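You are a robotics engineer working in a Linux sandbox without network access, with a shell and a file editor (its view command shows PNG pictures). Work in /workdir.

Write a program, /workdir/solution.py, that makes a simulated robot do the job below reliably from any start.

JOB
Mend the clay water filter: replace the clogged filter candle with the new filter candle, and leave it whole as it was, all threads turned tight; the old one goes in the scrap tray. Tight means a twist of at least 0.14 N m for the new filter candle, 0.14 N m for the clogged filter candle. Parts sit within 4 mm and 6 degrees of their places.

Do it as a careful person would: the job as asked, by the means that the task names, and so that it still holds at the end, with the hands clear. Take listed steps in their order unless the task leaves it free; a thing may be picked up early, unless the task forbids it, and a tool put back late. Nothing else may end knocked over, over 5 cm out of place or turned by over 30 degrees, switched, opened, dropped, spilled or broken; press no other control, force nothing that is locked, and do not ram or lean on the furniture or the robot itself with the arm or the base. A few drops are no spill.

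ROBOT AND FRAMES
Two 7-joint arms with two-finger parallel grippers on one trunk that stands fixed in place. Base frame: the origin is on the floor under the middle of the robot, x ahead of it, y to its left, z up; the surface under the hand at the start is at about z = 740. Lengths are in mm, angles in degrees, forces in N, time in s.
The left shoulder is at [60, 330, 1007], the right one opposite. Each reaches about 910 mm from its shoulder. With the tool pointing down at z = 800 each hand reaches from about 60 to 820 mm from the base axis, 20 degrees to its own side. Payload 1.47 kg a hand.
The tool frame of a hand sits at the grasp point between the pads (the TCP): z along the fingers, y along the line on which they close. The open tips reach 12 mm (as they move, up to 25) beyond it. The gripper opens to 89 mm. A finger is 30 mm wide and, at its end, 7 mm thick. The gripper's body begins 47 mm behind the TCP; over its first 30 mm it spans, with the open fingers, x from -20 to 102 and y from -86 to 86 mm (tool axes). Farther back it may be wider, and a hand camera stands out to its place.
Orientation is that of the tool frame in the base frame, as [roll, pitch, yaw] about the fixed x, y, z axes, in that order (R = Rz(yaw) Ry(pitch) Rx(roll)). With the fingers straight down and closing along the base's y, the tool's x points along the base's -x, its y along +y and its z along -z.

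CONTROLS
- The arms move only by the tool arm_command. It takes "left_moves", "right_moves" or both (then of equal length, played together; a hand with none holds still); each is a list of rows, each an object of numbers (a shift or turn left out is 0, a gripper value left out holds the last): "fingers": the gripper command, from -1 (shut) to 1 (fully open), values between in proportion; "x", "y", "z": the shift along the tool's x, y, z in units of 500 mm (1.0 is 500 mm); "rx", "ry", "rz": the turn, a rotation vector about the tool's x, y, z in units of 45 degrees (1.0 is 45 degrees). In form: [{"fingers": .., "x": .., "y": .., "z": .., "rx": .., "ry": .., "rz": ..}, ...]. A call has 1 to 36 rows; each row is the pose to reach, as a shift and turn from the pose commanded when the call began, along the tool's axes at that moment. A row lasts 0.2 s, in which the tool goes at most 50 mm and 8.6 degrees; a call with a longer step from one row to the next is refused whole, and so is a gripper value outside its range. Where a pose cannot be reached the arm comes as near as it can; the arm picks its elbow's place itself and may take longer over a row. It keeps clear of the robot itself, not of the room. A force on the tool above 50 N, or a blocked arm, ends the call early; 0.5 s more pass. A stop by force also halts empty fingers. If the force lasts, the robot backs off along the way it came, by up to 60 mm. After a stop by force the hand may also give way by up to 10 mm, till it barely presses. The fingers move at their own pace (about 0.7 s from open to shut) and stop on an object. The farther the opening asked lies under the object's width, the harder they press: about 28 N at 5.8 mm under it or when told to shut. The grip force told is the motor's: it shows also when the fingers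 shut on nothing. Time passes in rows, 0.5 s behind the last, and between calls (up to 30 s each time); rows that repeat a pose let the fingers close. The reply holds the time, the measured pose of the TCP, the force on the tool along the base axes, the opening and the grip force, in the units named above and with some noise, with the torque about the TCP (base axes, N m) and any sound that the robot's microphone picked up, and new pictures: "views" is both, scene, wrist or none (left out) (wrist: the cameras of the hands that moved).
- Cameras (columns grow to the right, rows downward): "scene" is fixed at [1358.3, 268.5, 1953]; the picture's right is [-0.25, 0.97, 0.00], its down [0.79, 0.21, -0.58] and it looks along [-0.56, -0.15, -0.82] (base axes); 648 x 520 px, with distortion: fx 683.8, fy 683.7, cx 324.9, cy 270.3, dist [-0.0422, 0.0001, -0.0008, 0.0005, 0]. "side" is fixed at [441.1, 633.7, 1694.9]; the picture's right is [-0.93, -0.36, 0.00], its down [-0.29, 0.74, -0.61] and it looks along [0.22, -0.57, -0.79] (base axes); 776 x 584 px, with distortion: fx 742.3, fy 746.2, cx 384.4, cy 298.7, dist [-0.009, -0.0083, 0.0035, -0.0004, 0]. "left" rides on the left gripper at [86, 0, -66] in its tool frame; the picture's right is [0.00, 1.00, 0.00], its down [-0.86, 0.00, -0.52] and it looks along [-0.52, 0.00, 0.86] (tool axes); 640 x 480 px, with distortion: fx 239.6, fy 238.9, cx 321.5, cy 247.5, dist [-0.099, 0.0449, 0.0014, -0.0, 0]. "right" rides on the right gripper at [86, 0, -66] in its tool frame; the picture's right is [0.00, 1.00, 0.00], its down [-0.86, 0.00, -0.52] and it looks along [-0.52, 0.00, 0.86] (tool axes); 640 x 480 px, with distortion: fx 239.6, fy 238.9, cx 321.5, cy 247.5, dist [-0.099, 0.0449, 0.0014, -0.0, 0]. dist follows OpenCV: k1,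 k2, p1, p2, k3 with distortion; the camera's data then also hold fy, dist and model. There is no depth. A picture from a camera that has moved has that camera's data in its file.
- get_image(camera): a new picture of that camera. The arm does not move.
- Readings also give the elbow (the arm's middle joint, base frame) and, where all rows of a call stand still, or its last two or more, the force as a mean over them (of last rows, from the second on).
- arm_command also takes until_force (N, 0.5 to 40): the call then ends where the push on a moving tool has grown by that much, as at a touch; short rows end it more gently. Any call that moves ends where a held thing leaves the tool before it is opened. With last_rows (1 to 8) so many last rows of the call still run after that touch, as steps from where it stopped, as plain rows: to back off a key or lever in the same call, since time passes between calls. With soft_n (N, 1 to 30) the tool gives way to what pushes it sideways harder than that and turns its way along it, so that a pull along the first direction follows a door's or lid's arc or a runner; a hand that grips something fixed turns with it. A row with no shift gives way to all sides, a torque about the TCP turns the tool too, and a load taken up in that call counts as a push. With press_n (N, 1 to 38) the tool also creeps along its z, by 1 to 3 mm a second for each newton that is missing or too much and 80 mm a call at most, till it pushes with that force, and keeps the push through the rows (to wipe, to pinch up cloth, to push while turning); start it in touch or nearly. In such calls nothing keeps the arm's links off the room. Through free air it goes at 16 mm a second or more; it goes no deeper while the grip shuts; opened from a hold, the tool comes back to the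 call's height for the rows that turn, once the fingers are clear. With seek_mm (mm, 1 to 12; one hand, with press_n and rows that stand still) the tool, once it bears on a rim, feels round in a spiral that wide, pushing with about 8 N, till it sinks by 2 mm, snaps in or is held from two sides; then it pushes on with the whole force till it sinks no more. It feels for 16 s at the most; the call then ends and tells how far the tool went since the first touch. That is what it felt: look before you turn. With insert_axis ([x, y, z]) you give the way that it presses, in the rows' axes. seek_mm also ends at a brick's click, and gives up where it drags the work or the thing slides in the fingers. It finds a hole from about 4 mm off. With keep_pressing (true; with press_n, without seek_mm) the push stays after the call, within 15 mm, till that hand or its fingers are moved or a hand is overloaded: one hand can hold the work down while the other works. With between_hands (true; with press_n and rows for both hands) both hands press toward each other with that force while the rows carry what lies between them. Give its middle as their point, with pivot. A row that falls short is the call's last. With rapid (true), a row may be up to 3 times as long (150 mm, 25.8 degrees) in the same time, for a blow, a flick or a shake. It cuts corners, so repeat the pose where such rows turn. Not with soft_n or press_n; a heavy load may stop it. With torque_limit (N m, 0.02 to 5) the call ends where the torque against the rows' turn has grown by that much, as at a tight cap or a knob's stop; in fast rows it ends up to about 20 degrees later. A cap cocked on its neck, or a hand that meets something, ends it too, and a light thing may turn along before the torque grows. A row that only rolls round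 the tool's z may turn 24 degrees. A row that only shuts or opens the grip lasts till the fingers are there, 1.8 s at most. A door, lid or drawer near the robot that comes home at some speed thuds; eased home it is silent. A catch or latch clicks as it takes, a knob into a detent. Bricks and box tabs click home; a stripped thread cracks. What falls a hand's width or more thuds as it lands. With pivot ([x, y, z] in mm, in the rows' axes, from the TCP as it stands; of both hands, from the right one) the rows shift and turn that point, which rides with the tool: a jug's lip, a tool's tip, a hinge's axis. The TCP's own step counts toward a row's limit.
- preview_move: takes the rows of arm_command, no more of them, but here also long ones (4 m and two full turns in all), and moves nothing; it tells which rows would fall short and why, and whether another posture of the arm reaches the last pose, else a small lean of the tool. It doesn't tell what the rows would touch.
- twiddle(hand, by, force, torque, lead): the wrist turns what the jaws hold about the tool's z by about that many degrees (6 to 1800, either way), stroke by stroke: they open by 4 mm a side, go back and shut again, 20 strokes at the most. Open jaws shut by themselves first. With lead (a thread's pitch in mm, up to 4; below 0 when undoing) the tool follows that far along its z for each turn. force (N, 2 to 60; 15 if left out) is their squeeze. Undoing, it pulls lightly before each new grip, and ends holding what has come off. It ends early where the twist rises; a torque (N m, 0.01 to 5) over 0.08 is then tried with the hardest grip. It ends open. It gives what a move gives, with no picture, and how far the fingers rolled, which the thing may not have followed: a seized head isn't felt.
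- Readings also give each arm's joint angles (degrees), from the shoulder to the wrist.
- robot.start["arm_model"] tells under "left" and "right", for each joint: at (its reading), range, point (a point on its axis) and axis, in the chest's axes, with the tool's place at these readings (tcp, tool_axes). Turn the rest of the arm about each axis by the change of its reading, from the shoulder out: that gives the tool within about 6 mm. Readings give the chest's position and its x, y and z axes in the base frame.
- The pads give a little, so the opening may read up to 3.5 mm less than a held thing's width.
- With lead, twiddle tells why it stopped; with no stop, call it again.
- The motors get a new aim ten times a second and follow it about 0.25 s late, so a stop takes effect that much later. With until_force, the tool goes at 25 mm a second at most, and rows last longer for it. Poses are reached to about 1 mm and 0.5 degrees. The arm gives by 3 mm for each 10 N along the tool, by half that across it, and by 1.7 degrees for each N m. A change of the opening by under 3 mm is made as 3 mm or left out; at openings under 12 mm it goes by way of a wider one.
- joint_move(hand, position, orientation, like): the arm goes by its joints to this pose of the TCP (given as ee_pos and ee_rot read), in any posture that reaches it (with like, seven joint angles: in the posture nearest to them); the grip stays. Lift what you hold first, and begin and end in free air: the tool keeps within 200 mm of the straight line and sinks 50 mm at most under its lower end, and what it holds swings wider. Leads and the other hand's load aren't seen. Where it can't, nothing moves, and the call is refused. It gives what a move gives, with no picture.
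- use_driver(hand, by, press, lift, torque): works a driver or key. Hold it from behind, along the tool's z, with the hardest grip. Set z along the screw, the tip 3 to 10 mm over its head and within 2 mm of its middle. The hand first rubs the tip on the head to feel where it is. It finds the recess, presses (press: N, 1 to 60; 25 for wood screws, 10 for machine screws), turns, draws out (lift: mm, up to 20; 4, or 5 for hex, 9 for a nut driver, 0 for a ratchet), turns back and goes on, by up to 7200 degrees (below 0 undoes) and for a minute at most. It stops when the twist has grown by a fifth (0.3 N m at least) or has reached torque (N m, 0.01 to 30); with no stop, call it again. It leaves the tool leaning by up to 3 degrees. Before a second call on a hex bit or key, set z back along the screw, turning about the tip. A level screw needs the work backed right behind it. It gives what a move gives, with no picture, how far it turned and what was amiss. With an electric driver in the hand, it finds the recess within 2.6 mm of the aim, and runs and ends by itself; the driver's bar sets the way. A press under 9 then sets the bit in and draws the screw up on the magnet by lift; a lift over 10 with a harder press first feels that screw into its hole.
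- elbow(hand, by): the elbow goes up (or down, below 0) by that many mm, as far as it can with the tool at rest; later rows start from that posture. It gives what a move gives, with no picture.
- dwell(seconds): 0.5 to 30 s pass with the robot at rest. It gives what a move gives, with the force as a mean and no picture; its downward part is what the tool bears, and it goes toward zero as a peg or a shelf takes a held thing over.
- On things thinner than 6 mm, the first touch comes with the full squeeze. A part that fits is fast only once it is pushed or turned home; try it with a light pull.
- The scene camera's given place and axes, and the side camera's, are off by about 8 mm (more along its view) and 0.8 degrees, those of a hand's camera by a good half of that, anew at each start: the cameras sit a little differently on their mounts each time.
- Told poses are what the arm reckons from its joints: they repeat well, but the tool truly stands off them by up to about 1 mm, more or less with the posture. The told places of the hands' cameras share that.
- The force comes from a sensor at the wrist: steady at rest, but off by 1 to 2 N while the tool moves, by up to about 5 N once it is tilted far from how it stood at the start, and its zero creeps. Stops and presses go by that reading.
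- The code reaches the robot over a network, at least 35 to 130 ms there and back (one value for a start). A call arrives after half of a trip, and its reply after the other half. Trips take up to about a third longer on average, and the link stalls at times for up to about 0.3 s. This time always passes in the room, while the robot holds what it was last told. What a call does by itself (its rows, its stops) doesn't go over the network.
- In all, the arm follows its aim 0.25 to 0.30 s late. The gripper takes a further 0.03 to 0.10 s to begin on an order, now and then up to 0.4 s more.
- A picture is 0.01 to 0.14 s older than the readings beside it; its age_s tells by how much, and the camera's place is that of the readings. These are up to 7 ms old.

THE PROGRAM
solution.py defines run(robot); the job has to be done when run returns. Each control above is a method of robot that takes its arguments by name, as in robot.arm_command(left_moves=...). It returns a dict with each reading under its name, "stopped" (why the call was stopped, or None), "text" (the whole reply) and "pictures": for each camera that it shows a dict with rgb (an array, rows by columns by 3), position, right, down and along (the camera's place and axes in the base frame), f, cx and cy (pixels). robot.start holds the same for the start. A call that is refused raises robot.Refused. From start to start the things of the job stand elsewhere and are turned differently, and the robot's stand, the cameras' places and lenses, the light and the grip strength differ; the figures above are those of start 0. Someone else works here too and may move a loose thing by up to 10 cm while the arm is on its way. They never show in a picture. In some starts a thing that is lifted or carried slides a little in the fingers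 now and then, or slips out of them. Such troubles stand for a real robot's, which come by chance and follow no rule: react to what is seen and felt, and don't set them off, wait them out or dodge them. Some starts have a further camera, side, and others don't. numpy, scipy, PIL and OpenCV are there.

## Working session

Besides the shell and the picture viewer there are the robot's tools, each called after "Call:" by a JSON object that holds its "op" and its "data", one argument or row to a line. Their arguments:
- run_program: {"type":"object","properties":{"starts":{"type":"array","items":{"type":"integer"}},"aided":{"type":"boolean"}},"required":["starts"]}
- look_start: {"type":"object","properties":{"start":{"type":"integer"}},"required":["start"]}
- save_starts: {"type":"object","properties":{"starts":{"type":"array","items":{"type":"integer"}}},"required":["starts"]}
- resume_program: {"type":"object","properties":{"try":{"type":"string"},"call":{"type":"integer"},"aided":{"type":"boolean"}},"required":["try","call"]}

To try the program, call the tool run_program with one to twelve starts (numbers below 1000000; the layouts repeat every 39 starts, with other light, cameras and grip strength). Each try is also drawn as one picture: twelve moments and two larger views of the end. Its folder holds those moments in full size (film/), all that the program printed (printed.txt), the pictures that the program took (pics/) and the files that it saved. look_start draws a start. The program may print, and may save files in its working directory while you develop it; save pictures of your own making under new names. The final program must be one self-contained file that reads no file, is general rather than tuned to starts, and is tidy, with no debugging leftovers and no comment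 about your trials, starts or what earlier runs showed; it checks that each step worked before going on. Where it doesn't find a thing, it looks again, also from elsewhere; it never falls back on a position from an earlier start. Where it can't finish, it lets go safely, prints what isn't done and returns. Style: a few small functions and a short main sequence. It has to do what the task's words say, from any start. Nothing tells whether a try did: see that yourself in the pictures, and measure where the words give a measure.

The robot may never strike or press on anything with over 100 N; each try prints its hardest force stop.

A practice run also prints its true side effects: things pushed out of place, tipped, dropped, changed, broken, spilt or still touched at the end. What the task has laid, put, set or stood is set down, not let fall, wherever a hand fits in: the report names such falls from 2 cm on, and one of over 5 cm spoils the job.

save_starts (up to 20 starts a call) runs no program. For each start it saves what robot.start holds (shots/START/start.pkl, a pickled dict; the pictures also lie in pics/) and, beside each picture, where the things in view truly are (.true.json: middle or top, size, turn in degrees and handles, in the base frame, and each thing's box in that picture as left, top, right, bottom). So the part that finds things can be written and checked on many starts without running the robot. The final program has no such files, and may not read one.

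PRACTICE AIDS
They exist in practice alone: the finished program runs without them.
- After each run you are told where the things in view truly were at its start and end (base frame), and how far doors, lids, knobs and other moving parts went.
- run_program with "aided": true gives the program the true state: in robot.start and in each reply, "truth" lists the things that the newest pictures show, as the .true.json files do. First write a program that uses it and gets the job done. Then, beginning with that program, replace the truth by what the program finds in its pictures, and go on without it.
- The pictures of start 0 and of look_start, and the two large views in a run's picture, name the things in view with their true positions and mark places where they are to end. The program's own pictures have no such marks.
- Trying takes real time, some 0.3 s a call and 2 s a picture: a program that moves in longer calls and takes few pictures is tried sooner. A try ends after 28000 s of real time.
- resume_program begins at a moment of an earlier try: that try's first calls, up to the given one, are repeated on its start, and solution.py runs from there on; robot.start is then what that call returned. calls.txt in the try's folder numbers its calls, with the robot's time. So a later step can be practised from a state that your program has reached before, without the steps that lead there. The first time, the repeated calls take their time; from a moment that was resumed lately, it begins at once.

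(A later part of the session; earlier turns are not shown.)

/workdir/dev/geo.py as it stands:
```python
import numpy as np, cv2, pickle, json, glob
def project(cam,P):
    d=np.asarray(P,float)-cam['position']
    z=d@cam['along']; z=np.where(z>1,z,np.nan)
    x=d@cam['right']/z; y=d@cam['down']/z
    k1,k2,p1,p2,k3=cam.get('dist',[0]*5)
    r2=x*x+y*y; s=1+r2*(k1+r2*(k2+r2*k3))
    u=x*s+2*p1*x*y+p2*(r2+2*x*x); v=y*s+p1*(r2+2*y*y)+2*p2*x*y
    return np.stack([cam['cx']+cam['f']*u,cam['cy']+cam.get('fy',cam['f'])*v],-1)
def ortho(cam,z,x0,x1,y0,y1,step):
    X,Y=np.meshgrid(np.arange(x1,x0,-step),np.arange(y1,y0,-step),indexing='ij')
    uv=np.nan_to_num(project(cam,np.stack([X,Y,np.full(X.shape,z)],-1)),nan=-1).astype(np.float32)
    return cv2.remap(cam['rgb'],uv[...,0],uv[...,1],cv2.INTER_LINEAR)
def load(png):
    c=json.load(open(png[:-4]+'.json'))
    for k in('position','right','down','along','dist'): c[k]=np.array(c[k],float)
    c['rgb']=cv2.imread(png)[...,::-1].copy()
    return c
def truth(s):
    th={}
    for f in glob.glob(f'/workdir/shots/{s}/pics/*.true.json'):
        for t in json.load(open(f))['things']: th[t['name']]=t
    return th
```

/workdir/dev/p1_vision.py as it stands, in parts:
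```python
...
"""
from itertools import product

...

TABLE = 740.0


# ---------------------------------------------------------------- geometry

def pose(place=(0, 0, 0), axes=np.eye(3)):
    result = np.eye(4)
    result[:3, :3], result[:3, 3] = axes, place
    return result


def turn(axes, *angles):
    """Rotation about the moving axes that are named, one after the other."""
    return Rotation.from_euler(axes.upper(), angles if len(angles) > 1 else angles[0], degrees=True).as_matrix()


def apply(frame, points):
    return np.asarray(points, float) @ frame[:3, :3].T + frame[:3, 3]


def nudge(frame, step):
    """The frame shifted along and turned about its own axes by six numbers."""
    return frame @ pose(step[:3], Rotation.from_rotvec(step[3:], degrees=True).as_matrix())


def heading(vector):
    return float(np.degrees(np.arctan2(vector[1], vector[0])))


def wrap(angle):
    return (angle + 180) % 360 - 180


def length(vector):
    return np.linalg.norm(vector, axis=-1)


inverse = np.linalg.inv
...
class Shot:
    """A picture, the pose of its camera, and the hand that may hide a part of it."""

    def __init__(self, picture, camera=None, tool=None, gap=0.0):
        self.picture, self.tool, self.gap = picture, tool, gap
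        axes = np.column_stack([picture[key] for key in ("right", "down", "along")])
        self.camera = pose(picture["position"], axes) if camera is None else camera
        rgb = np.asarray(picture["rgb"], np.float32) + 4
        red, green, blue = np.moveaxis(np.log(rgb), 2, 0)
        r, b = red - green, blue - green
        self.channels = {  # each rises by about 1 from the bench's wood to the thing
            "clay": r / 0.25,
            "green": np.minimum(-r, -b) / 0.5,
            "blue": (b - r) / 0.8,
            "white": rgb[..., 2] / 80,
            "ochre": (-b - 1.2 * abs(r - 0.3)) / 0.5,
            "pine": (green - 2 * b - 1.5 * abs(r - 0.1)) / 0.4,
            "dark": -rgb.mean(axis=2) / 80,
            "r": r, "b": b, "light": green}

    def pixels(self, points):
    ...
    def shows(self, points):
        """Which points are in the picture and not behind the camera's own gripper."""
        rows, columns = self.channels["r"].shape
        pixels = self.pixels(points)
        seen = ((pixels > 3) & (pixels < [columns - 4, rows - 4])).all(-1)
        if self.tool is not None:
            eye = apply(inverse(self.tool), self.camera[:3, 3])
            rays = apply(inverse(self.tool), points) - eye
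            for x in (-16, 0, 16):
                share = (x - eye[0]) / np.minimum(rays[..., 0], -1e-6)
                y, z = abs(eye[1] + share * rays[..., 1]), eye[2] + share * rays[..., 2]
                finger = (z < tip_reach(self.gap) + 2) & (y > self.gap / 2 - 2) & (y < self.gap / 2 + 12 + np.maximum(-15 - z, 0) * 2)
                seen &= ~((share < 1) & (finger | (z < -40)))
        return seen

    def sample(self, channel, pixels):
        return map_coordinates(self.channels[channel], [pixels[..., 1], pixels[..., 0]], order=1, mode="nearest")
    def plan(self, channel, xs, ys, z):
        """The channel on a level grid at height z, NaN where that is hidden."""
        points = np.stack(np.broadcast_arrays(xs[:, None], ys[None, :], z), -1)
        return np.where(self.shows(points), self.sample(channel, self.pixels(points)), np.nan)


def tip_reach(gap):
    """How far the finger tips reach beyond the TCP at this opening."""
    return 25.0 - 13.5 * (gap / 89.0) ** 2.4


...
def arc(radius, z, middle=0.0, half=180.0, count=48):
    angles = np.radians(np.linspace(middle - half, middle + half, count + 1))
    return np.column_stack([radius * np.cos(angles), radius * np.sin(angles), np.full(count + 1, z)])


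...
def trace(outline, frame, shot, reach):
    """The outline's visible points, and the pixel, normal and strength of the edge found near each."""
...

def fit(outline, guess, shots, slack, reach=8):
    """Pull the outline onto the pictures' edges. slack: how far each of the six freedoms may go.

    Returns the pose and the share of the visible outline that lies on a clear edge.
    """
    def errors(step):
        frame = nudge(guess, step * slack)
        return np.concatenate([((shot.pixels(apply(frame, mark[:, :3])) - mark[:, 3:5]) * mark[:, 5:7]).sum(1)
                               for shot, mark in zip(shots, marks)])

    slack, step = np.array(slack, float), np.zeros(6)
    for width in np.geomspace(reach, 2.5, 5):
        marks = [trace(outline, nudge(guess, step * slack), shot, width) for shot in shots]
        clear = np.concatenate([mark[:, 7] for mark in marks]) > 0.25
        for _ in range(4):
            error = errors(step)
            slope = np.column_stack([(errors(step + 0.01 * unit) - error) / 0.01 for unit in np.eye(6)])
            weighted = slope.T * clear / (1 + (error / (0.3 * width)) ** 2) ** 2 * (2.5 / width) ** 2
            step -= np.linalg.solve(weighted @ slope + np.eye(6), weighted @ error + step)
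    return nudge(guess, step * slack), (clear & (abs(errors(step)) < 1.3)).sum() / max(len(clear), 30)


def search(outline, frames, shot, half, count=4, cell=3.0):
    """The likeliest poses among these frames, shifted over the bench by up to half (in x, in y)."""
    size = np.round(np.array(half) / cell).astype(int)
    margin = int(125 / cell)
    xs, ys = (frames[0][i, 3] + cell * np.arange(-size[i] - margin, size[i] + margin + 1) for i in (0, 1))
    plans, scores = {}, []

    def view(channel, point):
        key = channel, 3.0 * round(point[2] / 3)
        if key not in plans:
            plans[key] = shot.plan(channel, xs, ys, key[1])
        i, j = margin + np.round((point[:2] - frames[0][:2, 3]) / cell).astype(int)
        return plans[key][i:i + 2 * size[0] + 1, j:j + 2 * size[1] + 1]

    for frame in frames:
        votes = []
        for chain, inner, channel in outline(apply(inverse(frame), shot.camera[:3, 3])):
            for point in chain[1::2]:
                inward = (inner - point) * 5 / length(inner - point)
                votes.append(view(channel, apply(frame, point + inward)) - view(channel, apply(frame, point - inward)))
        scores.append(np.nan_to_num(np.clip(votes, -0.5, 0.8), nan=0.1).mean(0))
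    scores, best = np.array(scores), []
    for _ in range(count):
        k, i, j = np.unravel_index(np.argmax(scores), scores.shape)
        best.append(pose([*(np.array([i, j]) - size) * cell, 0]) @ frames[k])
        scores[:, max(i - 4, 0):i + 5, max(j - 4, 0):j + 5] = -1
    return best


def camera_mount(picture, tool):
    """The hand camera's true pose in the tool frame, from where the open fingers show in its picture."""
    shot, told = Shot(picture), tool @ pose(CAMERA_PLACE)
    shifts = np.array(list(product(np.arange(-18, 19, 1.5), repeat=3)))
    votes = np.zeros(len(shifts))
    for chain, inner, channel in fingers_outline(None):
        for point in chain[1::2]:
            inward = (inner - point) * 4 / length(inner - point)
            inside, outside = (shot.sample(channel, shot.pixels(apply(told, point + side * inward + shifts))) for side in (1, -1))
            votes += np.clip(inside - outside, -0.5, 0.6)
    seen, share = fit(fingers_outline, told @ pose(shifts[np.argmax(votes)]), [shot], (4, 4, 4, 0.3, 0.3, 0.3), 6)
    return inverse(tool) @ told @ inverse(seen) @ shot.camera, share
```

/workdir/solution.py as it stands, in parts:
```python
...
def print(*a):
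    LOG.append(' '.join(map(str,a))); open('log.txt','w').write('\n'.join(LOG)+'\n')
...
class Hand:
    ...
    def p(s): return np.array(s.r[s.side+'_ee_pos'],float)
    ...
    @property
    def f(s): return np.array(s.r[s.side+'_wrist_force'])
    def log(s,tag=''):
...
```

```bash
cd /workdir/dev; cp p1_vision.py p1_old.py; python3 - <<'E'
s=open('p1_vision.py').read()
old=s[s.index('def fit(outline'):s.index('def search(outline')]
new='''def fit(outline, guess, shot, slack, about=None, reach=8):
    """Pull the outline onto the picture's edges; slack tells how far it may shift and turn in the frame about.

    Returns the pose and the share of the visible outline that lies on a clear edge.
    """
    def moved(step):
        return nudge(about, step * slack) @ inverse(about) @ guess

    def errors(step):
        return ((shot.pixels(apply(moved(step), marks[:, :3])) - marks[:, 3:5]) * marks[:, 5:7]).sum(1)

    about = pose(guess[:3, 3]) if about is None else about
    slack, step = np.array(slack, float), np.zeros(6)
    for width in np.geomspace(reach, 2.5, 5):
        marks = trace(outline, moved(step), shot, width)
        clear = marks[:, 7] > 0.25
        for _ in range(4):
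            error = errors(step)
            slope = np.column_stack([(errors(step + 0.01 * unit) - error) / 0.01 for unit in np.eye(6)])
            weighted = slope.T * clear / (1 + (error / (0.3 * width)) ** 2) ** 2 * (2.5 / width) ** 2
            step -= np.linalg.solve(weighted @ slope + np.eye(6), weighted @ error + step)
    return moved(step), (clear & (abs(errors(step)) < 1.3)).sum() / max(len(clear), 30)


'''
s=s.replace(old,new)
s=s.replace('''seen, share = fit(fingers_outline, told @ pose(shifts[np.argmax(votes)]), [shot], (4, 4, 4, 0.3, 0.3, 0.3), 6)
    return inverse(tool) @ told @ inverse(seen) @ shot.camera, share''','''seen, share = fit(fingers_outline, told @ pose(shifts[np.argmax(votes)]), shot, (4, 4, 4, 0.3, 0.3, 0.3), reach=6)
    return inverse(tool) @ (told @ inverse(seen) if share > 0.5 else np.eye(4)) @ shot.camera''')
s=s.replace('''    def __init__(self, picture, camera=None, tool=None, gap=0.0):
        self.picture, self.tool, self.gap = picture, tool, gap
''','''    def __init__(self, picture, camera=None, tool=None, gap=0.0, load=None):
        self.picture, self.tool, self.gap, self.load = picture, tool, gap, load
''')
s=s.replace('''                seen &= ~((share < 1) & (finger | (z < -40)))
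''','''                seen &= ~((share < 1) & (finger | (z < -40)))
            for distance in range(60, 200, 20) if self.load else ():
                seen &= self.load.distance(apply(self.tool, eye + rays * (distance / length(rays))[..., None])) > 2
''')
s=s.replace('''and not behind the camera's own gripper."""''','''and not behind the camera's own gripper or its load."""''')
s=s.replace('''def heading(vector):''','''def raised(frame, height):
    return pose((0, 0, height)) @ frame


def down(yaw, tilt=0.0):
    """The axes of a hand that points down with its camera toward yaw; tilt swings the fingers that way."""
    return turn("zxy", yaw, 180, tilt)


def offset(start, goal):
    """The six numbers that nudge start to goal."""
    change = inverse(start) @ goal
    return np.concatenate([change[:3, 3], Rotation.from_matrix(change[:3, :3]).as_rotvec(degrees=True)])


def glide(start, goal, pace=40.0, spin=0.0):
    """Evenly spaced poses from start to goal, which turn by spin about the vertical on the way."""
    shift, rest = (goal - start)[:3, 3], offset(pose(axes=turn("z", spin)) @ start, goal) * (0, 0, 0, 1, 1, 1)
    count = int(max(length(shift) / pace, np.hypot(spin, length(rest)) / 7.5)) + 1
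    return [pose(start[:3, 3] + share * shift, turn("z", share * spin) @ nudge(start, share * rest)[:3, :3])
            for share in np.linspace(0, 1, count + 1)[1:]]


def heading(vector):''')
open('p1_vision.py','w').write(s)
E
cat > p2_motion.py <<'E'


# ---------------------------------------------------------------- the things on the bench

class Setback(Exception):
    """A step did not work out."""


class Thing:
    """A thing's looks, its bulk (a box with round corners), the ways it can rest, and where it was last seen."""

    def __init__(self, name, outline, half, corner, heights, rests, width=0.0):
        self.name, self.outline, self.rests, self.width = name, outline, rests, width
        self.half, self.corner, self.heights = np.array(half, float), corner, heights
        self.pose = None

    @property
    def middle(self):
        return apply(self.pose, (0, 0, np.mean(self.heights)))

    def distance(self, points):
        local = apply(inverse(self.pose), points)
        beside = abs(local[..., :2]) - self.half + self.corner
        beside = length(np.maximum(beside, 0)) + np.minimum(beside.max(-1), 0) - self.corner
        beyond = np.maximum(self.heights[0] - local[..., 2], local[..., 2] - self.heights[1])
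        return np.hypot(np.maximum(beside, 0), np.maximum(beyond, 0)) + np.minimum(np.maximum(beside, beyond), 0)

    def spot(self, shot, around=None, half=(130, 130)):
        """Update the pose from this picture, searching if the thing has moved. Tells whether it shows."""
        def settle(guess):
            level = fit(self.outline, guess, shot, (10, 10, 0.5, 0.3, 0.3, 10))
            askew = fit(self.outline, level[0], shot, (10, 10, 8, 5, 5, 10)) if 0.3 < level[1] < 0.7 else level
            return askew if askew[1] > level[1] + 0.2 else level

        fits = [] if self.pose is None else [settle(self.pose)]
        if not fits or fits[0][1] < 0.7:
            place = pose((*(self.middle if around is None else around)[:2], TABLE))
            fits += [settle(guess) for guess in search(self.outline, [place @ rest for rest in self.rests], shot, half)]
        found, share = max(fits, key=lambda result: result[1])
        if share > 0.5:
            self.pose = found
        return share > 0.5


def level_rests(heights, yaws=(0,)):
    return [pose((0, 0, height), turn("z", yaw)) for height in heights for yaw in yaws]


def candle(name, outline):
    lying = [pose((0, 0, 26.2), turn("zy", yaw, 91.4)) @ pose((0, 0, -37)) for yaw in range(0, 360, 15)]
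    return Thing(name, outline, (27, 27), 27, (-12, 86), level_rests((BLOCK_TOP, CANDLE_SEAT)) + lying, 49.5)


# ---------------------------------------------------------------- the hands

def hand_spheres(gap):
    """The hand's bulk as spheres (x, y, z, radius) in the tool frame."""
    y, z = gap / 2, tip_reach(gap)
    half = [(x, y + 3.5, z - back, 3.5) for x in (-11.5, 0, 11.5) for back in (3.5, 15, 30)]
    half += [(0, y + 7, z - 20, 7), (0, y + 7, z - 33, 8), (0, y + 14, z - 50, 14), (0, y + 26, -60, 17),
             (0, 25, -77, 30), (-42, 10, -84, 17), (-42, 10, -105, 17), (92, 6, -79, 26), (55, 0, -95, 20),
             (0, 0, -100, 40), (0, 0, -145, 48), (0, 0, -195, 50), (0, 0, -250, 58)]
    return np.vstack([half, np.array(half) * (1, -1, 1, 1)])


class Hand:
    """One arm with its gripper and camera. things are what it has to keep clear of."""

    def __init__(self, robot, side, readings, things):
        self.robot, self.side, self.readings, self.things = robot, side, readings, things
        self.sign = 1 if side == "left" else -1
        self.shoulder = np.add(readings["chest position"], readings["arm_model"][side]["point"][0])
        self.mount = camera_mount(readings["pictures"][side], self.tool)
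        self.held = self.in_hand = None

    def read(self, name):
        return np.array(self.readings[f"{self.side}_{name}"], float)

    @property
    def tool(self):
        return pose(self.read("ee_pos"), turn("zyx", *self.read("ee_rot")[::-1]))

    @property
    def gap(self):
        return float(self.read("finger_gap"))

    def shot(self, picture):
        return Shot(picture, self.tool @ self.mount, self.tool, self.gap, self.held)

    def look(self):
        self.readings.update(self.robot.get_image(camera=self.side))
        return self.shot(self.readings["pictures"][self.side])

    def bearing(self, point):
        return heading(point - self.shoulder)

    def stretch(self, tool):
        """The distance from the shoulder to the wrist at this tool pose."""
        flange = apply(tool, (0, 0, -247)) - self.shoulder
        along = flange @ tool[:3, 2]
        return np.hypot(along, length(flange - along * tool[:3, 2]) - 76)

    def within_reach(self, tool):
        while self.stretch(tool) > REACH:
            tool = pose(turn("z", self.bearing(tool[:3, 3])) @ (-2, 0, 0)) @ tool
        return tool

    def clearance(self, tools, gap, but=None, loaded=False):
        """How near the hand (and its load, if loaded) comes to the bench or to a thing at these poses."""
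        spheres = hand_spheres(gap)
        if loaded and self.held:
            rims = np.vstack([arc(self.held.corner, z, count=16) for z in self.held.heights])
            spheres = np.vstack([spheres, np.column_stack([apply(self.in_hand, rims), np.zeros(len(rims))])])
        points = np.array([apply(tool, spheres[:, :3]) for tool in tools])
        others = [thing for thing in self.things if thing.pose is not None and thing not in (self.held, but)]
        return (np.min([points[..., 2] - TABLE] + [thing.distance(points) for thing in others], axis=0) - spheres[:, 3]).min()

    def rows(self, steps):
        return {f"{self.side}_moves": [dict(zip(("x", "y", "z", "rx", "ry", "rz"), map(float, step)))
                                       for step in np.divide(steps, (500, 500, 500, 45, 45, 45))]}

    def play(self, steps, gap=None, **options):
        """One call of the arm: steps are offsets from the pose that it was last told. Tells why it stopped, if so."""
        moves = self.rows(steps)
        if gap is not None:
            moves[f"{self.side}_moves"][0]["fingers"] = gap / OPEN * 2 - 1
        try:
            self.readings.update(self.robot.arm_command(**moves, **options))
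        except self.robot.Refused as refusal:
            raise Setback(f"a move was refused ({refusal})") from None
        if self.held:
            self.held.pose = self.tool @ self.in_hand
            if self.gap < self.held.width - 12:
                lost, self.held = self.held, None
                raise Setback(f"the {lost.name} slipped out of the fingers")
        return self.readings["stopped"]

    def set_gap(self, gap):
        if abs(gap - self.gap) > 3:
            self.play([np.zeros(6)], gap)

    def follow(self, path, gap=None, **options):
        """Go along the poses. Tells whether a touch ended that early."""
        path = [self.within_reach(tool) for tool in path]
        for first in range(0, len(path), 22):
            part = path[first:first + 22] + path[-1:] * (first + 22 >= len(path))
            stopped = self.play([offset(self.tool, tool) for tool in part], gap, **options)
            if stopped and options:
                return True
            if stopped or length(offset(self.tool, part[-1])) > 12:
                raise Setback(f"the {self.side} hand could not get where it should")
        return False

    def move(self, goal, pace=30.0, **options):
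        return self.follow(glide(self.tool, goal, pace), **options)

    def route(self, goal, gap):
        """Up, across as low as the things allow, and down, turning the way that the wrist's range permits."""
        start, twist = self.tool, self.sign * self.read("joint angles")[6]
        bearings = [self.bearing(tool[:3, 3]) for tool in (start, goal)]
        swings = [heading(tool[:3, 1]) + 90 - bearing for tool, bearing in zip((start, goal), bearings)]
        spin = bearings[1] + wrap(swings[1]) - bearings[0] - twist - wrap(swings[0] - twist)
        for height in max(start[2, 3], goal[2, 3]) + np.arange(0, 330, 15):
            lifted, hover = (raised(tool, height - tool[2, 3]) for tool in (start, goal))
            across = [self.within_reach(tool) for tool in glide(lifted, hover, spin=spin)]
            if self.clearance([lifted] + across, max(gap, self.gap), loaded=True) > 15:
                return glide(start, lifted) + across + glide(hover, goal)
        raise Setback("there is no free way for the hand")

    def travel(self, goal, gap=None):
        self.follow(self.route(goal, gap or self.gap), gap)

    def reaches(self, goal):
        """Whether the arm can follow its route to this pose."""
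        steps = np.array([offset(self.tool, tool) for tool in self.route(goal, self.gap)])
        for step, before in zip(steps[1:, 3:], steps[:, 3:]):
            if length(step - before) > 180:
                step *= 1 - 360 / length(step)
        reply = self.robot.preview_move(**self.rows(steps[::-1][::len(steps) // 36 + 1][::-1]))
        return self.stretch(goal) < REACH and not any("fall short" in key for key in reply)

    def clear_above(self, tool, gap):
        """The pose, raised as far as it takes to be well clear of everything."""
        while self.clearance([self.within_reach(tool)], gap, loaded=True) < 16:
            tool = raised(tool, 5)
        return tool

    def rest(self):
        self.travel(pose(self.shoulder + (290, 0, 50), down(0)), None if self.held else OPEN)

    def take(self, thing, grip, gap):
        """Close in on the grip along the fingers, and shut them on the thing."""
        self.set_gap(gap)
        self.travel(grip @ pose((0, 0, -35)))
        for _ in range(2):
            if self.move(grip, 6, until_force=6) and length(offset(self.tool, grip)[:3]) > 3:
                raise Setback(f"the fingers met something on their way to the {thing.name}")
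            if length(offset(self.tool, grip)[:3]) < 1:
                break
        self.free_force = self.read("wrist_force")
        self.shut_on(thing)
        self.in_hand = pose(offset(self.tool, grip)[:3] * (1, 0, 1)) @ inverse(grip) @ thing.pose

    def shut_on(self, thing):
        self.in_hand = inverse(self.tool) @ thing.pose
        self.set_gap(0)
        if abs(self.gap - thing.width) > 4:
            raise Setback(f"the fingers missed the {thing.name}")
        self.held = thing

    def check_hold(self):
        """See how the held thing sits between the fingers now."""
        shot = self.look()
        shot.load = None
        guesses = [nudge(self.tool, (x, 0, z, 0, 0, 0)) @ self.in_hand for x, z in ((0, 0), (0, 8), (8, 0), (-8, 0))]
        fits = [fit(self.held.outline, guess, shot, (4, 0.3, 4, 0.2, 2, 0.2), self.tool, 12) for guess in guesses]
        found, share = max(fits, key=lambda result: result[1] + 0.1 * (result is fits[0]))
        if share > 0.45:
            self.held.pose, self.in_hand = found, inverse(self.tool) @ found

    def touch_down(self, goal):
        """Sink to the goal, or a little past it, until the load bears on something. Tells how far above the goal."""
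        if not self.move(raised(goal, -10), 2.5, until_force=3.5):
            raise Setback(f"the {self.held.name} found nothing to stand on")
        return self.tool[2, 3] - goal[2, 3]

    def release(self, gap=OPEN):
        self.held = None
        self.set_gap(gap)
        self.move(self.tool @ pose((0, 0, -55)))
E
cat > p3_job.py <<'E'


# ---------------------------------------------------------------- threads

def twist(hand, angle, pace, **options):
    """Roll the hand about its fingers' axis; above 0 screws in. Tells how far it went."""
    before = heading(hand.tool[:3, 0])
    angles = np.linspace(0, angle, int(abs(angle) / pace) + 2)[1:]
    joint = hand.read("joint angles")[6]
    hand.play([(0, 0, 0, 0, 0, a) for a in [*angles, angle]], **options)
    rough = hand.sign * (joint - hand.read("joint angles")[6])
    return rough + wrap(before - heading(hand.tool[:3, 0]) - rough)


def load(hand):
    """The force on the hand, less what its sensor read before it took hold."""
    return hand.read("wrist_force") - hand.free_force


def ease(hand, rise=0.0):
    """Give way to the sideways load, which would drag the jar along, and rise by so much."""
    step = hand.tool[:3, :3].T @ (*np.clip(0.15 * load(hand)[:2], -1.5, 1.5), rise)
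    hand.play([(*step, 0, 0, 0)] * 2)


def thread_holds(hand):
    """Pull lightly on the held candle."""
    ease(hand, max(0.3 * load(hand)[2], 0) + 1)
    for _ in range(4):
        if load(hand)[2] < -4:
            return True
        ease(hand, 1.2)
    return load(hand)[2] < -4


def grip_anew(hand, angle):
    """Open, roll back by the angle, and shut on the candle again."""
    thing, hand.held = hand.held, None
    hand.set_gap(CANDLE_GAP)
    twist(hand, angle, 23)
    hand.free_force = hand.read("wrist_force")
    hand.shut_on(thing)
    ease(hand)


def unscrew(hand):
    for stroke in range(7):
        if not thread_holds(hand):
            return
        if stroke:
            grip_anew(hand, STROKE)
        loosened = 0 if stroke else twist(hand, -40, 5, press_n=8)
        twist(hand, -STROKE - loosened, 20, press_n=3)
    raise Setback("the candle does not come off its thread")


def tighten(hand):
    """Turn the engaged candle in until it is tight. Tells how far that was."""
    turned, left, snug = 0.0, 0.0, 0.0
    while turned < 1500 and snug < 60:
        if left < 10:
            grip_anew(hand, left - STROKE)
            left = STROKE
        bearing = hand.read("moment")[2] > 0.08
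        step = twist(hand, 4, 2, press_n=8) if bearing else twist(hand, left, 10, press_n=5, torque_limit=0.08)
        turned, left, snug = turned + step, left - step, snug + step * bearing
        if hand.read("moment")[2] >= TIGHT:
            return turned
    raise Setback("the candle does not get tight")


# ---------------------------------------------------------------- the job

class Job:
    def __init__(self, robot):
        self.jar = Thing("jar", jar_outline, (104, 104), 104, (0, 136), level_rests([0]))
        self.lid = Thing("lid", lid_outline, (104, 104), 104, (0, 70), level_rests([LID_SEAT, 0]), 35.5)
        self.sieve = Thing("sieve", sieve_outline, (90, 90), 90, (0, 35), level_rests([SIEVE_SEAT, 0]), 23.7)
        self.block = Thing("block", block_outline, (40, 40), 0, (0, BLOCK_TOP), level_rests([0], range(0, 90, 15)))
        self.tray = Thing("tray", tray_outline, (80, 60), 12, (0, 28), level_rests([0], range(0, 180, 15)))
        self.old, self.new = candle("clogged candle", old_candle_outline), candle("new candle", candle_outline)
        self.things = [self.jar, self.lid, self.sieve, self.block, self.tray, self.old, self.new]
        readings = dict(robot.start)
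        self.left, self.right = (Hand(robot, side, readings, self.things) for side in ("left", "right"))
        self.bare = np.zeros(BENCH.shape[:2], bool)

    # -- looking

    def survey(self):
        """Find everything roughly, and map the bare wood of the bench."""
        shots = {hand: hand.look() for hand in (self.left, self.right)}
        whole = Thing("filter", filter_outline, (104, 104), 104, (0, 198), level_rests([0]))
        for thing, hand in ((whole, self.right), (self.tray, self.left), (self.block, self.right), (self.new, self.right)):
            if not thing.spot(shots[hand], hand.shoulder + (520, -150 * hand.sign, 0), (240, 330)):
                self.look_around(self.use(hand), thing)
        for thing, height in ((self.jar, 0), (self.old, CANDLE_SEAT), (self.sieve, SIEVE_SEAT), (self.lid, LID_SEAT)):
            thing.pose = pose((*whole.middle[:2], TABLE + height))
        for shot in shots.values():
            colours = np.stack([shot.plan(key, BENCH[:, 0, 0], BENCH[0, :, 1], TABLE) for key in ("r", "b", "light")], -1)
            colours -= np.nanmedian(colours[whole.distance(BENCH) < 220], axis=0)
            self.bare |= (abs(colours) < (0.06, 0.09, 0.6)).all(-1)

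    def look_around(self, hand, thing):
        for reach, bearing in ((520, 15), (600, -20), (660, 30), (420, 45)):
            yaw = -hand.sign * bearing
            hand.travel(pose(hand.shoulder + turn("z", yaw) @ (reach, 0, 40), down(yaw, 25)))
            if thing.spot(hand.look(), hand.tool[:3, 3], (300, 330)):
                return
        raise Setback(f"the {thing.name} is nowhere to be seen")

    def visit(self, hand, thing, viewpoint):
        """Look at the thing from the pose that viewpoint() gives, until it is seen to stay where it was."""
        for _ in range(4):
            before = thing.pose
            hand.travel(hand.clear_above(viewpoint(), hand.gap if hand.held else OPEN), None if hand.held else OPEN)
            if not thing.spot(hand.look()):
                self.look_around(hand, thing)
            elif max(length(apply(thing.pose, (0, 0, z)) - apply(before, (0, 0, z))) for z in thing.heights) < 25:
                return
        raise Setback(f"the {thing.name} does not stay in sight")

    def overlook(self, hand, thing):
        def viewpoint():
            yaw = hand.bearing(thing.middle)
            back = max(thing.half.max() - 95, -60)
            return pose(thing.middle + turn("z", yaw) @ (back, 0, 130), down(yaw))

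        self.visit(hand, thing, viewpoint)

    # -- choosing

    def use(self, hand):
        """The hand, once the other one is out of its way."""
        other = self.right if hand is self.left else self.left
        if length(other.tool[:3, 3] - other.shoulder - (290, 0, 50)) > 30:
            other.rest()
        return hand

    def handier(self, *things):
        return self.use(min((self.left, self.right), key=lambda hand: max(
            length((thing.middle - hand.shoulder)[:2]) for thing in things)))

    def free_place(self, hand, thing, radius, near, taken=()):
        """The place closest to near where the hand can put a disc of this radius on bare bench."""
        disc = cv2.getStructuringElement(cv2.MORPH_ELLIPSE, (2 * int(radius / 10) + 5,) * 2).astype(float)
        cluttered = cv2.filter2D(1.0 - self.bare, -1, disc / disc.sum())
        room = np.min([other.distance(BENCH + (0, 0, 10)) for other in (*self.things, *taken) if other is not thing], axis=0)
        out_of_reach = np.maximum(abs(length((BENCH - hand.shoulder)[..., :2]) - 520) - 170, 0)
        cost = length((BENCH - near)[..., :2] * (2, 1)) + 2000 * cluttered + 15 * np.maximum(radius + 25 - room, 0) + 10 * out_of_reach
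        return BENCH[np.unravel_index(np.argmin(cost), cost.shape)]

    def choose(self, hand, options, gap):
        """The cheapest of these (cost, tool pose, key) that is clear, and that the arm reaches."""
        rated = [(cost + abs(hand.stretch(tool) - 470) / 20 - min(room, 25), tool, key) for cost, tool, key in options
                 if (room := hand.clearance([tool, tool @ pose((0, 0, -55))], gap)) > 3]
        for _, tool, key in sorted(rated, key=lambda option: option[0])[:12]:
            if hand.reaches(raised(tool, 25)):
                return key
        raise Setback(f"there is no room to put the {hand.held.name} down")

    # -- lid and sieve

    def knob_grip(self, part):
        """A grip on the knob, leaning no more than the reach over the jar asks."""
        yaw = self.left.bearing(self.jar.middle)
        over_jar = self.jar.pose[:3, 3] + (0, 0, part.rests[0][2, 3] + part.heights[1] + 45)
        tilt = next((t for t in range(0, 30, 2) if self.left.stretch(pose(over_jar, down(yaw, t))) < REACH - 15), 30)
        tips = (55 if part is self.lid else 9) + 15 * np.sin(np.radians(tilt))
        return part.pose @ pose((0, 0, tips), down(yaw, tilt)) @ pose((0, 0, -tip_reach(part.width)))

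    def carry(self, part, goal):
        """Take the lid or the sieve by its knob, and set it down at the goal."""
        hand = self.left
        self.visit(hand, part, lambda: raised(self.knob_grip(part), 55))
        hand.take(part, self.knob_grip(part), OPEN)
        hand.move(raised(hand.tool, 25), 8)
        self.set_down(hand, goal)
        self.visit(hand, part, lambda: raised(self.knob_grip(part), 55))

    def set_down(self, hand, goal):
        hand.travel(hand.clear_above(raised(goal, 25) @ inverse(hand.in_hand), hand.gap))
        hand.check_hold()
        hand.move(raised(goal, 20) @ inverse(hand.in_hand))
        if hand.touch_down(goal @ inverse(hand.in_hand)) > 12:
            raise Setback(f"the {hand.held.name} met something before it was down")
        hand.release()

    def parking(self, part):
        """Room beside the filter; the nearest is kept for the sieve."""
        beside = self.jar.middle + (50, 200, 0)
        kept = copy(self.sieve)
        kept.pose = pose(self.free_place(self.left, self.sieve, 90, beside))
        return kept.pose if part is self.sieve else pose(self.free_place(self.left, part, 104, beside, [kept]))

    def take_off(self, part):
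        self.use(self.left)
        self.carry(part, self.parking(part))
        if part.pose[2, 3] > TABLE + 20:
            raise Setback(f"the {part.name} is not on the bench")

    def put_back(self, part):
        self.overlook(self.use(self.left), self.jar)
        seat = pose(self.jar.pose[:3, 3]) @ part.rests[0]
        self.carry(part, seat)
        error = offset(seat, part.pose)
        if length(error[:3]) > 3 or length(error[3:5]) > 3:
            raise Setback(f"the {part.name} does not sit in its place")

    # -- candles

    def top_grip(self, hand, thing):
        """A grip from above, with the wrist at the start of an unscrewing stroke if the candle is in the jar."""
        swing = -STROKE / 2 if self.jar.distance(thing.middle) < 0 else 0
        spin = hand.bearing(thing.middle) + swing - heading(thing.pose[:3, 0])
        return thing.pose @ pose((0, 0, 72), down(spin))

    def side_grip(self, hand, thing):
        """The best grip on a lying candle. With the camera toward the candle's top, it can be stood up."""
        axis = thing.pose[:3, 2]
        frame = pose(thing.pose[:3, 3], turn("zy", heading(axis), -np.degrees(np.arcsin(axis[2]))))
        best, best_score = None, -np.inf
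        for flip, along, pitch, roll, short in product((0, 180), (58, 50, 35), (20, 10, 0, -15), (0, 15, -15, 30, -30), (5, 10, 15)):
            if flip or (along > 40 and pitch >= 0):
                grip = frame @ pose((along, 0, 0), turn("x", roll) @ down(flip, -pitch)) @ pose((0, 0, -short))
                room = min(hand.clearance([grip, grip @ pose((0, 0, -35))], gap, thing) for gap in (thing.width, CANDLE_GAP))
                score = 6 * min(room, 4) - flip / 12 - abs(pitch - 20 * (not flip)) / 5 - abs(roll) / 10 - short / 3 + along / 20
                if room > 0.5 and score > best_score and hand.stretch(raised(grip, 30)) < REACH:
                    best, best_score = grip, score
        if best is None:
            raise Setback(f"there is no room to grip the {thing.name}")
        return best

    def pick_candle(self, hand, thing):
        """Take a candle as it is: a standing one from above, unscrewing it if need be, a lying one across."""
        def standing():
            return thing.pose[2, 2] > 0.8

        def grip():
            return self.top_grip(hand, thing) if standing() else self.side_grip(hand, thing)

        self.visit(hand, thing, lambda: raised(grip(), 60))
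        hand.take(thing, grip(), CANDLE_GAP)
        if standing() and self.jar.distance(thing.middle) < 0:
            unscrew(hand)
        hand.move(raised(hand.tool, 25), 8)

    def lay_candle(self, hand, place, tray=None):
        """Lay the held candle down with its middle over the place, as level as the hand can get it."""
        def goal(yaw, slope):
            angle = slope if slant(hand) < 60 else 180 - slope
            lift = 27 * np.cos(np.radians(slope)) + 37 * np.sin(np.radians(slope))
            return holding(hand, yaw, angle, 37, place + (0, 0, lift))

        def across(yaw):
            return 0 if tray is None else max(abs(wrap(2 * (yaw - heading(tray.pose[:3, 0])))) / 2 - 45, 0)

        key = self.choose(hand, [(2 * slope + across(yaw), goal(yaw, slope), (yaw, slope))
                                 for yaw in range(0, 360, 15) for slope in (0, 10, 15, 20, 25)], CANDLE_GAP)
        hand.travel(hand.clear_above(raised(goal(*key), 25), hand.gap))
        hand.check_hold()
        hand.move(raised(goal(*key), 15))
        if hand.touch_down(goal(*key)) > 10:
            raise Setback(f"the {hand.held.name} met something before it was down")
        hand.release(CANDLE_GAP)

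    def lay_aside(self, hand):
        self.lay_candle(hand, self.free_place(hand, hand.held, 110, hand.shoulder + (520, 0, 0)))

    def stand_in_block(self, hand):
        def goal(yaw):
            return holding(hand, yaw, 90, -12, apply(self.block.pose, (0, 0, BLOCK_TOP - 12)))

        self.overlook(hand, self.block)
        hand.check_hold()
        yaw = self.choose(hand, [(0, goal(yaw), yaw) for yaw in range(0, 360, 10)], OPEN)
        hand.travel(raised(goal(yaw), 30))
        hand.check_hold()
        for hop in hops(2.2):
            hand.move(raised(hop @ goal(yaw), 16))
            if hand.touch_down(hop @ goal(yaw)) < 6:
                return hand.release()
            hand.move(raised(hand.tool, 4))
        raise Setback("the candle's stud does not find the hole in the block")

    def screw_in(self, hand):
        def goal():
            stud = self.jar.pose[:3, 3] + (0, 0, CANDLE_SEAT + THREAD - 12)
            return holding(hand, hand.bearing(stud) + STROKE / 2, 90, -12, stud)

        self.overlook(hand, self.jar)
        hand.check_hold()
        hand.travel(hand.clear_above(goal(), hand.gap))
        if hand.move(raised(goal(), 20), 10, until_force=6):
            raise Setback("something is in the way in the jar")
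        hand.check_hold()
        for hop in hops(3.5)[:7]:
            hand.move(raised(hop @ goal(), 8))
            hand.free_force = hand.read("wrist_force") + (0, 0, 1.7)
            hand.touch_down(hop @ goal())
            turned = twist(hand, STROKE, 15, press_n=5, torque_limit=0.15)
            if thread_holds(hand):
                return turned + tighten(hand)
            hand.move(raised(hand.tool, 5))
            twist(hand, -turned, 23)
        raise Setback("the candle's thread does not catch")

    def scrap_old(self):
        hand = self.handier(self.old)
        self.pick_candle(hand, self.old)
        self.overlook(hand, self.tray)
        self.lay_candle(hand, apply(self.tray.pose, (0, 0, 4)), self.tray)
        self.overlook(hand, self.old)
        if self.tray.distance(self.old.middle * (1, 1, 0) + (0, 0, TABLE + 28)) > 0 or self.old.middle[2] > TABLE + 40:
            raise Setback("the clogged candle is not in the tray")

    def fit_new(self):
        for _ in range(5):
            hand = self.handier(self.new, self.jar) if self.new.pose[2, 2] > 0.8 else self.handier(self.new, self.block)
            self.overlook(hand, self.new)
            self.block.spot(hand.look())
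            self.pick_candle(hand, self.new)
            if abs(slant(hand) - 90) < 30:
                break
            self.stand_in_block(hand) if slant(hand) < 60 else self.lay_aside(hand)
        else:
            raise Setback("the new candle does not stay upright")
        turned = self.screw_in(hand)
        hand.release(CANDLE_GAP)
        if turned < 720:
            raise Setback("the new candle binds before it is home")

    def let_go(self):
        """Put down what the hands hold, open them, and lift them clear."""
        for hand in (self.left, self.right):
            if hand.held in (self.lid, self.sieve):
                self.set_down(hand, self.parking(hand.held))
            elif hand.held:
                self.lay_aside(hand)
            hand.set_gap(max(hand.gap, CANDLE_GAP))


def slant(hand):
    """The held candle's angle in the hand: 90 along the fingers, 0 across them with its top toward the camera."""
    return (heading(hand.in_hand[[0, 2], 2] * (1, -1)) + 90) % 360 - 90


def holding(hand, yaw, angle, along, place):
    """The tool pose that raises the held candle's axis to this angle, with a point along it at the place."""
    axes = down(yaw, angle - slant(hand))
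    return pose(place - axes @ apply(hand.in_hand, (0, 0, along)), axes)


def hops(step):
    """Small shifts to feel round with: none, then two rings."""
    return [pose(point) for point in ((0, 0, 0), *arc(step, 0, count=6)[1:], *arc(2 * step, 0, count=12)[1:])]


def attempt(job, step, *arguments):
    """Do a step, beginning it anew after a setback. Tells whether it was done."""
    for _ in range(4):
        try:
            step(*arguments)
            return True
        except Setback as setback:
            print(f"Setback: {setback}.")
        with suppress(Setback):
            job.let_go()
    return False


def run(robot):
    job = Job(robot)
    steps = [("find the things", job.survey),
             ("take off the lid", job.take_off, job.lid),
             ("take out the sieve", job.take_off, job.sieve),
             ("scrap the clogged candle", job.scrap_old),
             ("screw in the new candle", job.fit_new),
             ("put back the sieve", job.put_back, job.sieve),
             ("put back the lid", job.put_back, job.lid)]
    while steps and attempt(job, *steps[0][1:]):
        steps.pop(0)
    for hand in (job.left, job.right):
        attempt(job, hand.rest)
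    print("Not done: " + ", ".join(step[0] for step in steps) + "." if steps else "The filter is mended.")
E
python3 - <<'E'
s=open('/workdir/dev/p1_vision.py').read()
s=s.replace('from itertools import product','from contextlib import suppress\nfrom copy import copy\nfrom itertools import product')
s=s.replace('TABLE = 740.0\n','''TABLE = 740.0
BENCH = np.stack(np.meshgrid(np.arange(250.0, 950, 10), np.arange(-750.0, 800, 10), [TABLE], indexing="ij"), -1)[:, :, 0]
BLOCK_TOP, CANDLE_SEAT, SIEVE_SEAT, LID_SEAT = 18, 32, 121, 128  # heights above the bench
THREAD = 9  # how far a candle sinks as it is screwed in
TIGHT = 0.2  # N m
STROKE = 300  # the turn that the wrist makes in one grip
OPEN, CANDLE_GAP = 89.0, 66.0  # openings of the fingers
REACH = 640  # from the shoulder to the wrist, with the arm almost stretched
''')
open('/workdir/dev/p1_vision.py','w').write(s)
E
cat > tail.py <<'E'


# ================================================================ development logging
import os, time, traceback
_LOG = open("log.txt", "w")
_S = {"truth": {}, "n": 0}
_NAMES = {"jar": "upper filter jar", "filter": "upper filter jar", "lid": "clay lid", "sieve": "filter sieve", "block": "candle block", "tray": "scrap tray",
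          "clogged candle": "clogged filter candle", "new candle": "new filter candle"}
_f = lambda v: "[" + " ".join(f"{x:.1f}" for x in np.ravel(v)) + "]"
def _log(*a): print(*a, file=_LOG, flush=True)
def _truth(thing):
    t = _S["truth"].get(_NAMES[thing.name])
    return f"T{t['centre']} y{t['yaw']} t{t['tilt']}" if t else ""
class _Proxy:
    def __init__(s, robot): s._r = robot; s.start = robot.start; s.Refused = robot.Refused
    def __getattr__(s, name):
        def call(**kw):
            _S["n"] += 1
            try: r = getattr(s._r, name)(**kw)
            except s.Refused as e: _log("REFUSED", name, e); raise
            tr = r.get("truth")
            if tr is not None and name == "get_image": _S["truth"] = {t["name"]: t for t in (tr["things"] if isinstance(tr, dict) else tr)}
            k = "left" if "left_moves" in kw or kw.get("camera") == "left" else "right"
            if name == "preview_move": _log(f"#{_S['n']} preview", r["text"][:150].replace("\n", " ")); return r
            if name == "get_image": _log(f"#{_S['n']} image {k}", "" if k + "_ee_pos" in r else "no readings"); return r
            opt = {a: b for a, b in kw.items() if not a.endswith("_moves")}
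            extra = [l[:140] for l in r["text"].split("\n") if not l.startswith(("left_", "right_", "time_s", "chest")) and "joints allow" not in l and l != r["stopped"]]
            _log(f"#{_S['n']} [{r['time_s']:.0f}] {k[0]} n{len(kw.get(k + '_moves', []))} {opt or ''} p{_f(r[k + '_ee_pos'])} r{_f(r[k + '_ee_rot'])} F{_f(r[k + '_wrist_force'])} Mz{r[k + '_moment'][2]} g{r[k + '_finger_gap']}"
                 f" q7 {r[k + '_joint angles'][6]:.0f} el{np.round(r[k + '_elbow']).astype(int).tolist()}", (r["stopped"] or "")[:110], extra or "")
            return r
        return call
_fit = fit
def fit(*a, **k):
    r = _fit(*a, **k); _S.setdefault("shares", []).append(round(float(r[1]), 2)); return r
_spot = Thing.spot
def _spot2(self, *a, **k):
    _S["shares"] = []; ok = _spot(self, *a, **k)
    _log("   spot", self.name, ok, _S["shares"], "" if self.pose is None else f"{_f(self.middle)} ax{np.round(self.pose[:3, 2], 3).tolist()} yaw {heading(self.pose[:3, 0]):.1f}", _truth(self)); return ok
Thing.spot = _spot2
_hold = Hand.check_hold
def _hold2(self, *a, **k):
    _S["shares"] = []; b = self.in_hand; r = _hold(self, *a, **k)
    _log("   hold", self.held.name, _S["shares"], "change", _f(offset(np.eye(4), self.in_hand @ inverse(b))), _f(self.held.middle), f"tilt {np.degrees(np.arccos(self.held.pose[2, 2])):.1f}", _truth(self.held)); return r
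Hand.check_hold = _hold2
def _wrap(cls, name):
    f = getattr(cls, name) if cls else globals()[name]
    def g(*a, **k):
        _log(">", name, *[x.name for x in a if isinstance(x, Thing)])
        try: r = f(*a, **k)
        except Setback as e: _log("! SETBACK", name, e); raise
        if isinstance(r, (float, bool, np.bool_, tuple, int)): _log("<", name, r)
        return r
    setattr(cls, name, g) if cls else globals().__setitem__(name, g)
for _n in "survey look_around take_off put_back scrap_old fit_new pick_candle lay_candle stand_in_block screw_in let_go choose".split(): _wrap(Job, _n)
for _n in "take touch_down".split(): _wrap(Hand, _n)
for _n in "unscrew tighten thread_holds".split(): _wrap(None, _n)
_run = run
def run(robot):
    try: _run(_Proxy(robot))
    except Exception: _log(traceback.format_exc()); print(traceback.format_exc()[-900:])
E
cat > build.sh <<'E'
#!/bin/bash
cd /workdir/dev
cat p1_vision.py p2_motion.py p3_job.py > sol.py
if [ "$1" = final ]; then cp sol.py ../solution.py; else cat sol.py tail.py $1 > ../solution.py; fi
python3 -m py_compile ../solution.py && wc -l sol.py
E
chmod +x build.sh; ./build.sh
cat > t6.py <<'E'
import pickle,time,sys
import sol
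from sol import *
from geo import truth
np.set_printoptions(precision=1,suppress=True,linewidth=170)
class Fake:
    class Refused(Exception): pass
    def __init__(s,n): s.start=pickle.load(open(f'/workdir/shots/{n}/start.pkl','rb'))
    def get_image(s,camera): return s.start
    def preview_move(s,**k): return {}
ims=[]
for n in range(40):
    t0=time.time(); job=Job(Fake(n))
    try: job.survey()
    except Exception as e: print(n,'FAIL',repr(e)); continue
    t1=time.time()
    j=job.jar.middle; pl=job.parking(job.lid); job.lid.pose=pl; ps=job.parking(job.sieve)
    t2=time.time()
    try:
        g=job.side_grip(job.right,job.new); job.right.in_hand=inverse(g)@job.new.pose
        gi=(round(slant(job.right)),apply(inverse(job.new.pose),g[:3,3])[2].round(),g[2,3].round(),np.degrees(np.arcsin(g[2,1])).round(),job.right.clearance([g],66,job.new).round(1))
    except Setback as e: gi=e
    t3=time.time()
    pa=job.free_place(job.right,job.new,110,job.right.shoulder+(520,0,0))
    print(n,j[:2],'lid',pl[:2,3]-j[:2],'sieve',ps[:2,3]-j[:2],'aside',pa[:2]-j[:2],'grip',*np.ravel(gi),'tilt',round(np.degrees(np.arccos(-job.knob_grip(job.lid)[2,2]))),f'{t1-t0:.1f} {t2-t1:.1f} {t3-t2:.1f}')
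    im=cv2.resize(np.dstack([job.bare*200]*3).astype(np.uint8),None,fx=2,fy=2,interpolation=0)
    for p,r in((pl[:2,3],104),(ps[:2,3],90),(pa,50),(j,104)): cv2.circle(im,(int((p[1]+750)/5),int((p[0]-250)/5)),r//5,(0,0,255),1)
    ims.append(im)
ims+= [ims[0]*0]*(40-len(ims))
cv2.imwrite('z.png',np.vstack([np.hstack(ims[i:i+5]) for i in range(0,40,5)]))
E
python3 t6.py
```

```text
936 sol.py
0 [624.4 -53.7] lid [105.6 443.7] sieve [ 75.6 223.7] aside [ -44.4 -486.3] grip 20.0 60.0 770.0 0.0 8.7 tilt 6 2.1 0.0 0.1
1 [571.7  -6.4] lid [ 68.3 436.4] sieve [ 78.3 216.4] aside [  88.3 -453.6] grip 20.0 63.0 779.0 -15.0 8.8 tilt 0 1.9 0.0 0.1
2 [621.2 -54.7] lid [ 48.8 464.7] sieve [ 78.8 244.7] aside [ -61.2 -465.3] grip 20.0 60.0 770.0 0.0 8.7 tilt 6 1.9 0.0 0.1
3 [621.4 -55.2] lid [108.6 485.2] sieve [ 78.6 265.2] aside [  78.6 -514.8] grip 180.0 50.0 771.0 0.0 9.4 tilt 6 2.0 0.0 0.1
4 [625.3  -4.6] lid [ 94.7 444.6] sieve [ 74.7 224.6] aside [ -35.3 -505.4] grip 20.0 60.0 770.0 0.0 8.7 tilt 0 2.0 0.0 0.1
5 [573.9  -2.2] lid [ 66.1 442.2] sieve [ 76.1 222.2] aside [   6.1 -507.8] grip 20.0 60.0 770.0 0.0 8.7 tilt 0 2.0 0.0 0.2
6 [620.8  -4.4] lid [ 49.2 444.4] sieve [ 79.2 224.4] aside [ -40.8 -495.6] grip 10.0 51.0 771.0 0.0 9.6 tilt 0 1.9 0.0 0.1/workdir/dev/t6.py:25: RuntimeWarning: invalid value encountered in arccos
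  print(n,j[:2],'lid',pl[:2,3]-j[:2],'sieve',ps[:2,3]-j[:2],'aside',pa[:2]-j[:2],'grip',*np.ravel(gi),'tilt',round(np.degrees(np.arccos(-job.knob_grip(job.lid)[2,2]))),f'{t1-t0:.1f} {t2-t1:.1f} {t3-t2:.1f}')
Traceback (most recent call last):
  File "/workdir/dev/t6.py", line 25, in <module>
    print(n,j[:2],'lid',pl[:2,3]-j[:2],'sieve',ps[:2,3]-j[:2],'aside',pa[:2]-j[:2],'grip',*np.ravel(gi),'tilt',round(np.degrees(np.arccos(-job.knob_grip(job.lid)[2,2]))),f'{t1-t0:.1f} {t2-t1:.1f} {t3-t2:.1f}')
                                                                                                               ~~~~~^^^^^^^^^^^^^^^^^^^^^^^^^^^^^^^^^^^^^^^^^^^^^^^^^^^^^
ValueError: cannot convert float NaN to integer
```

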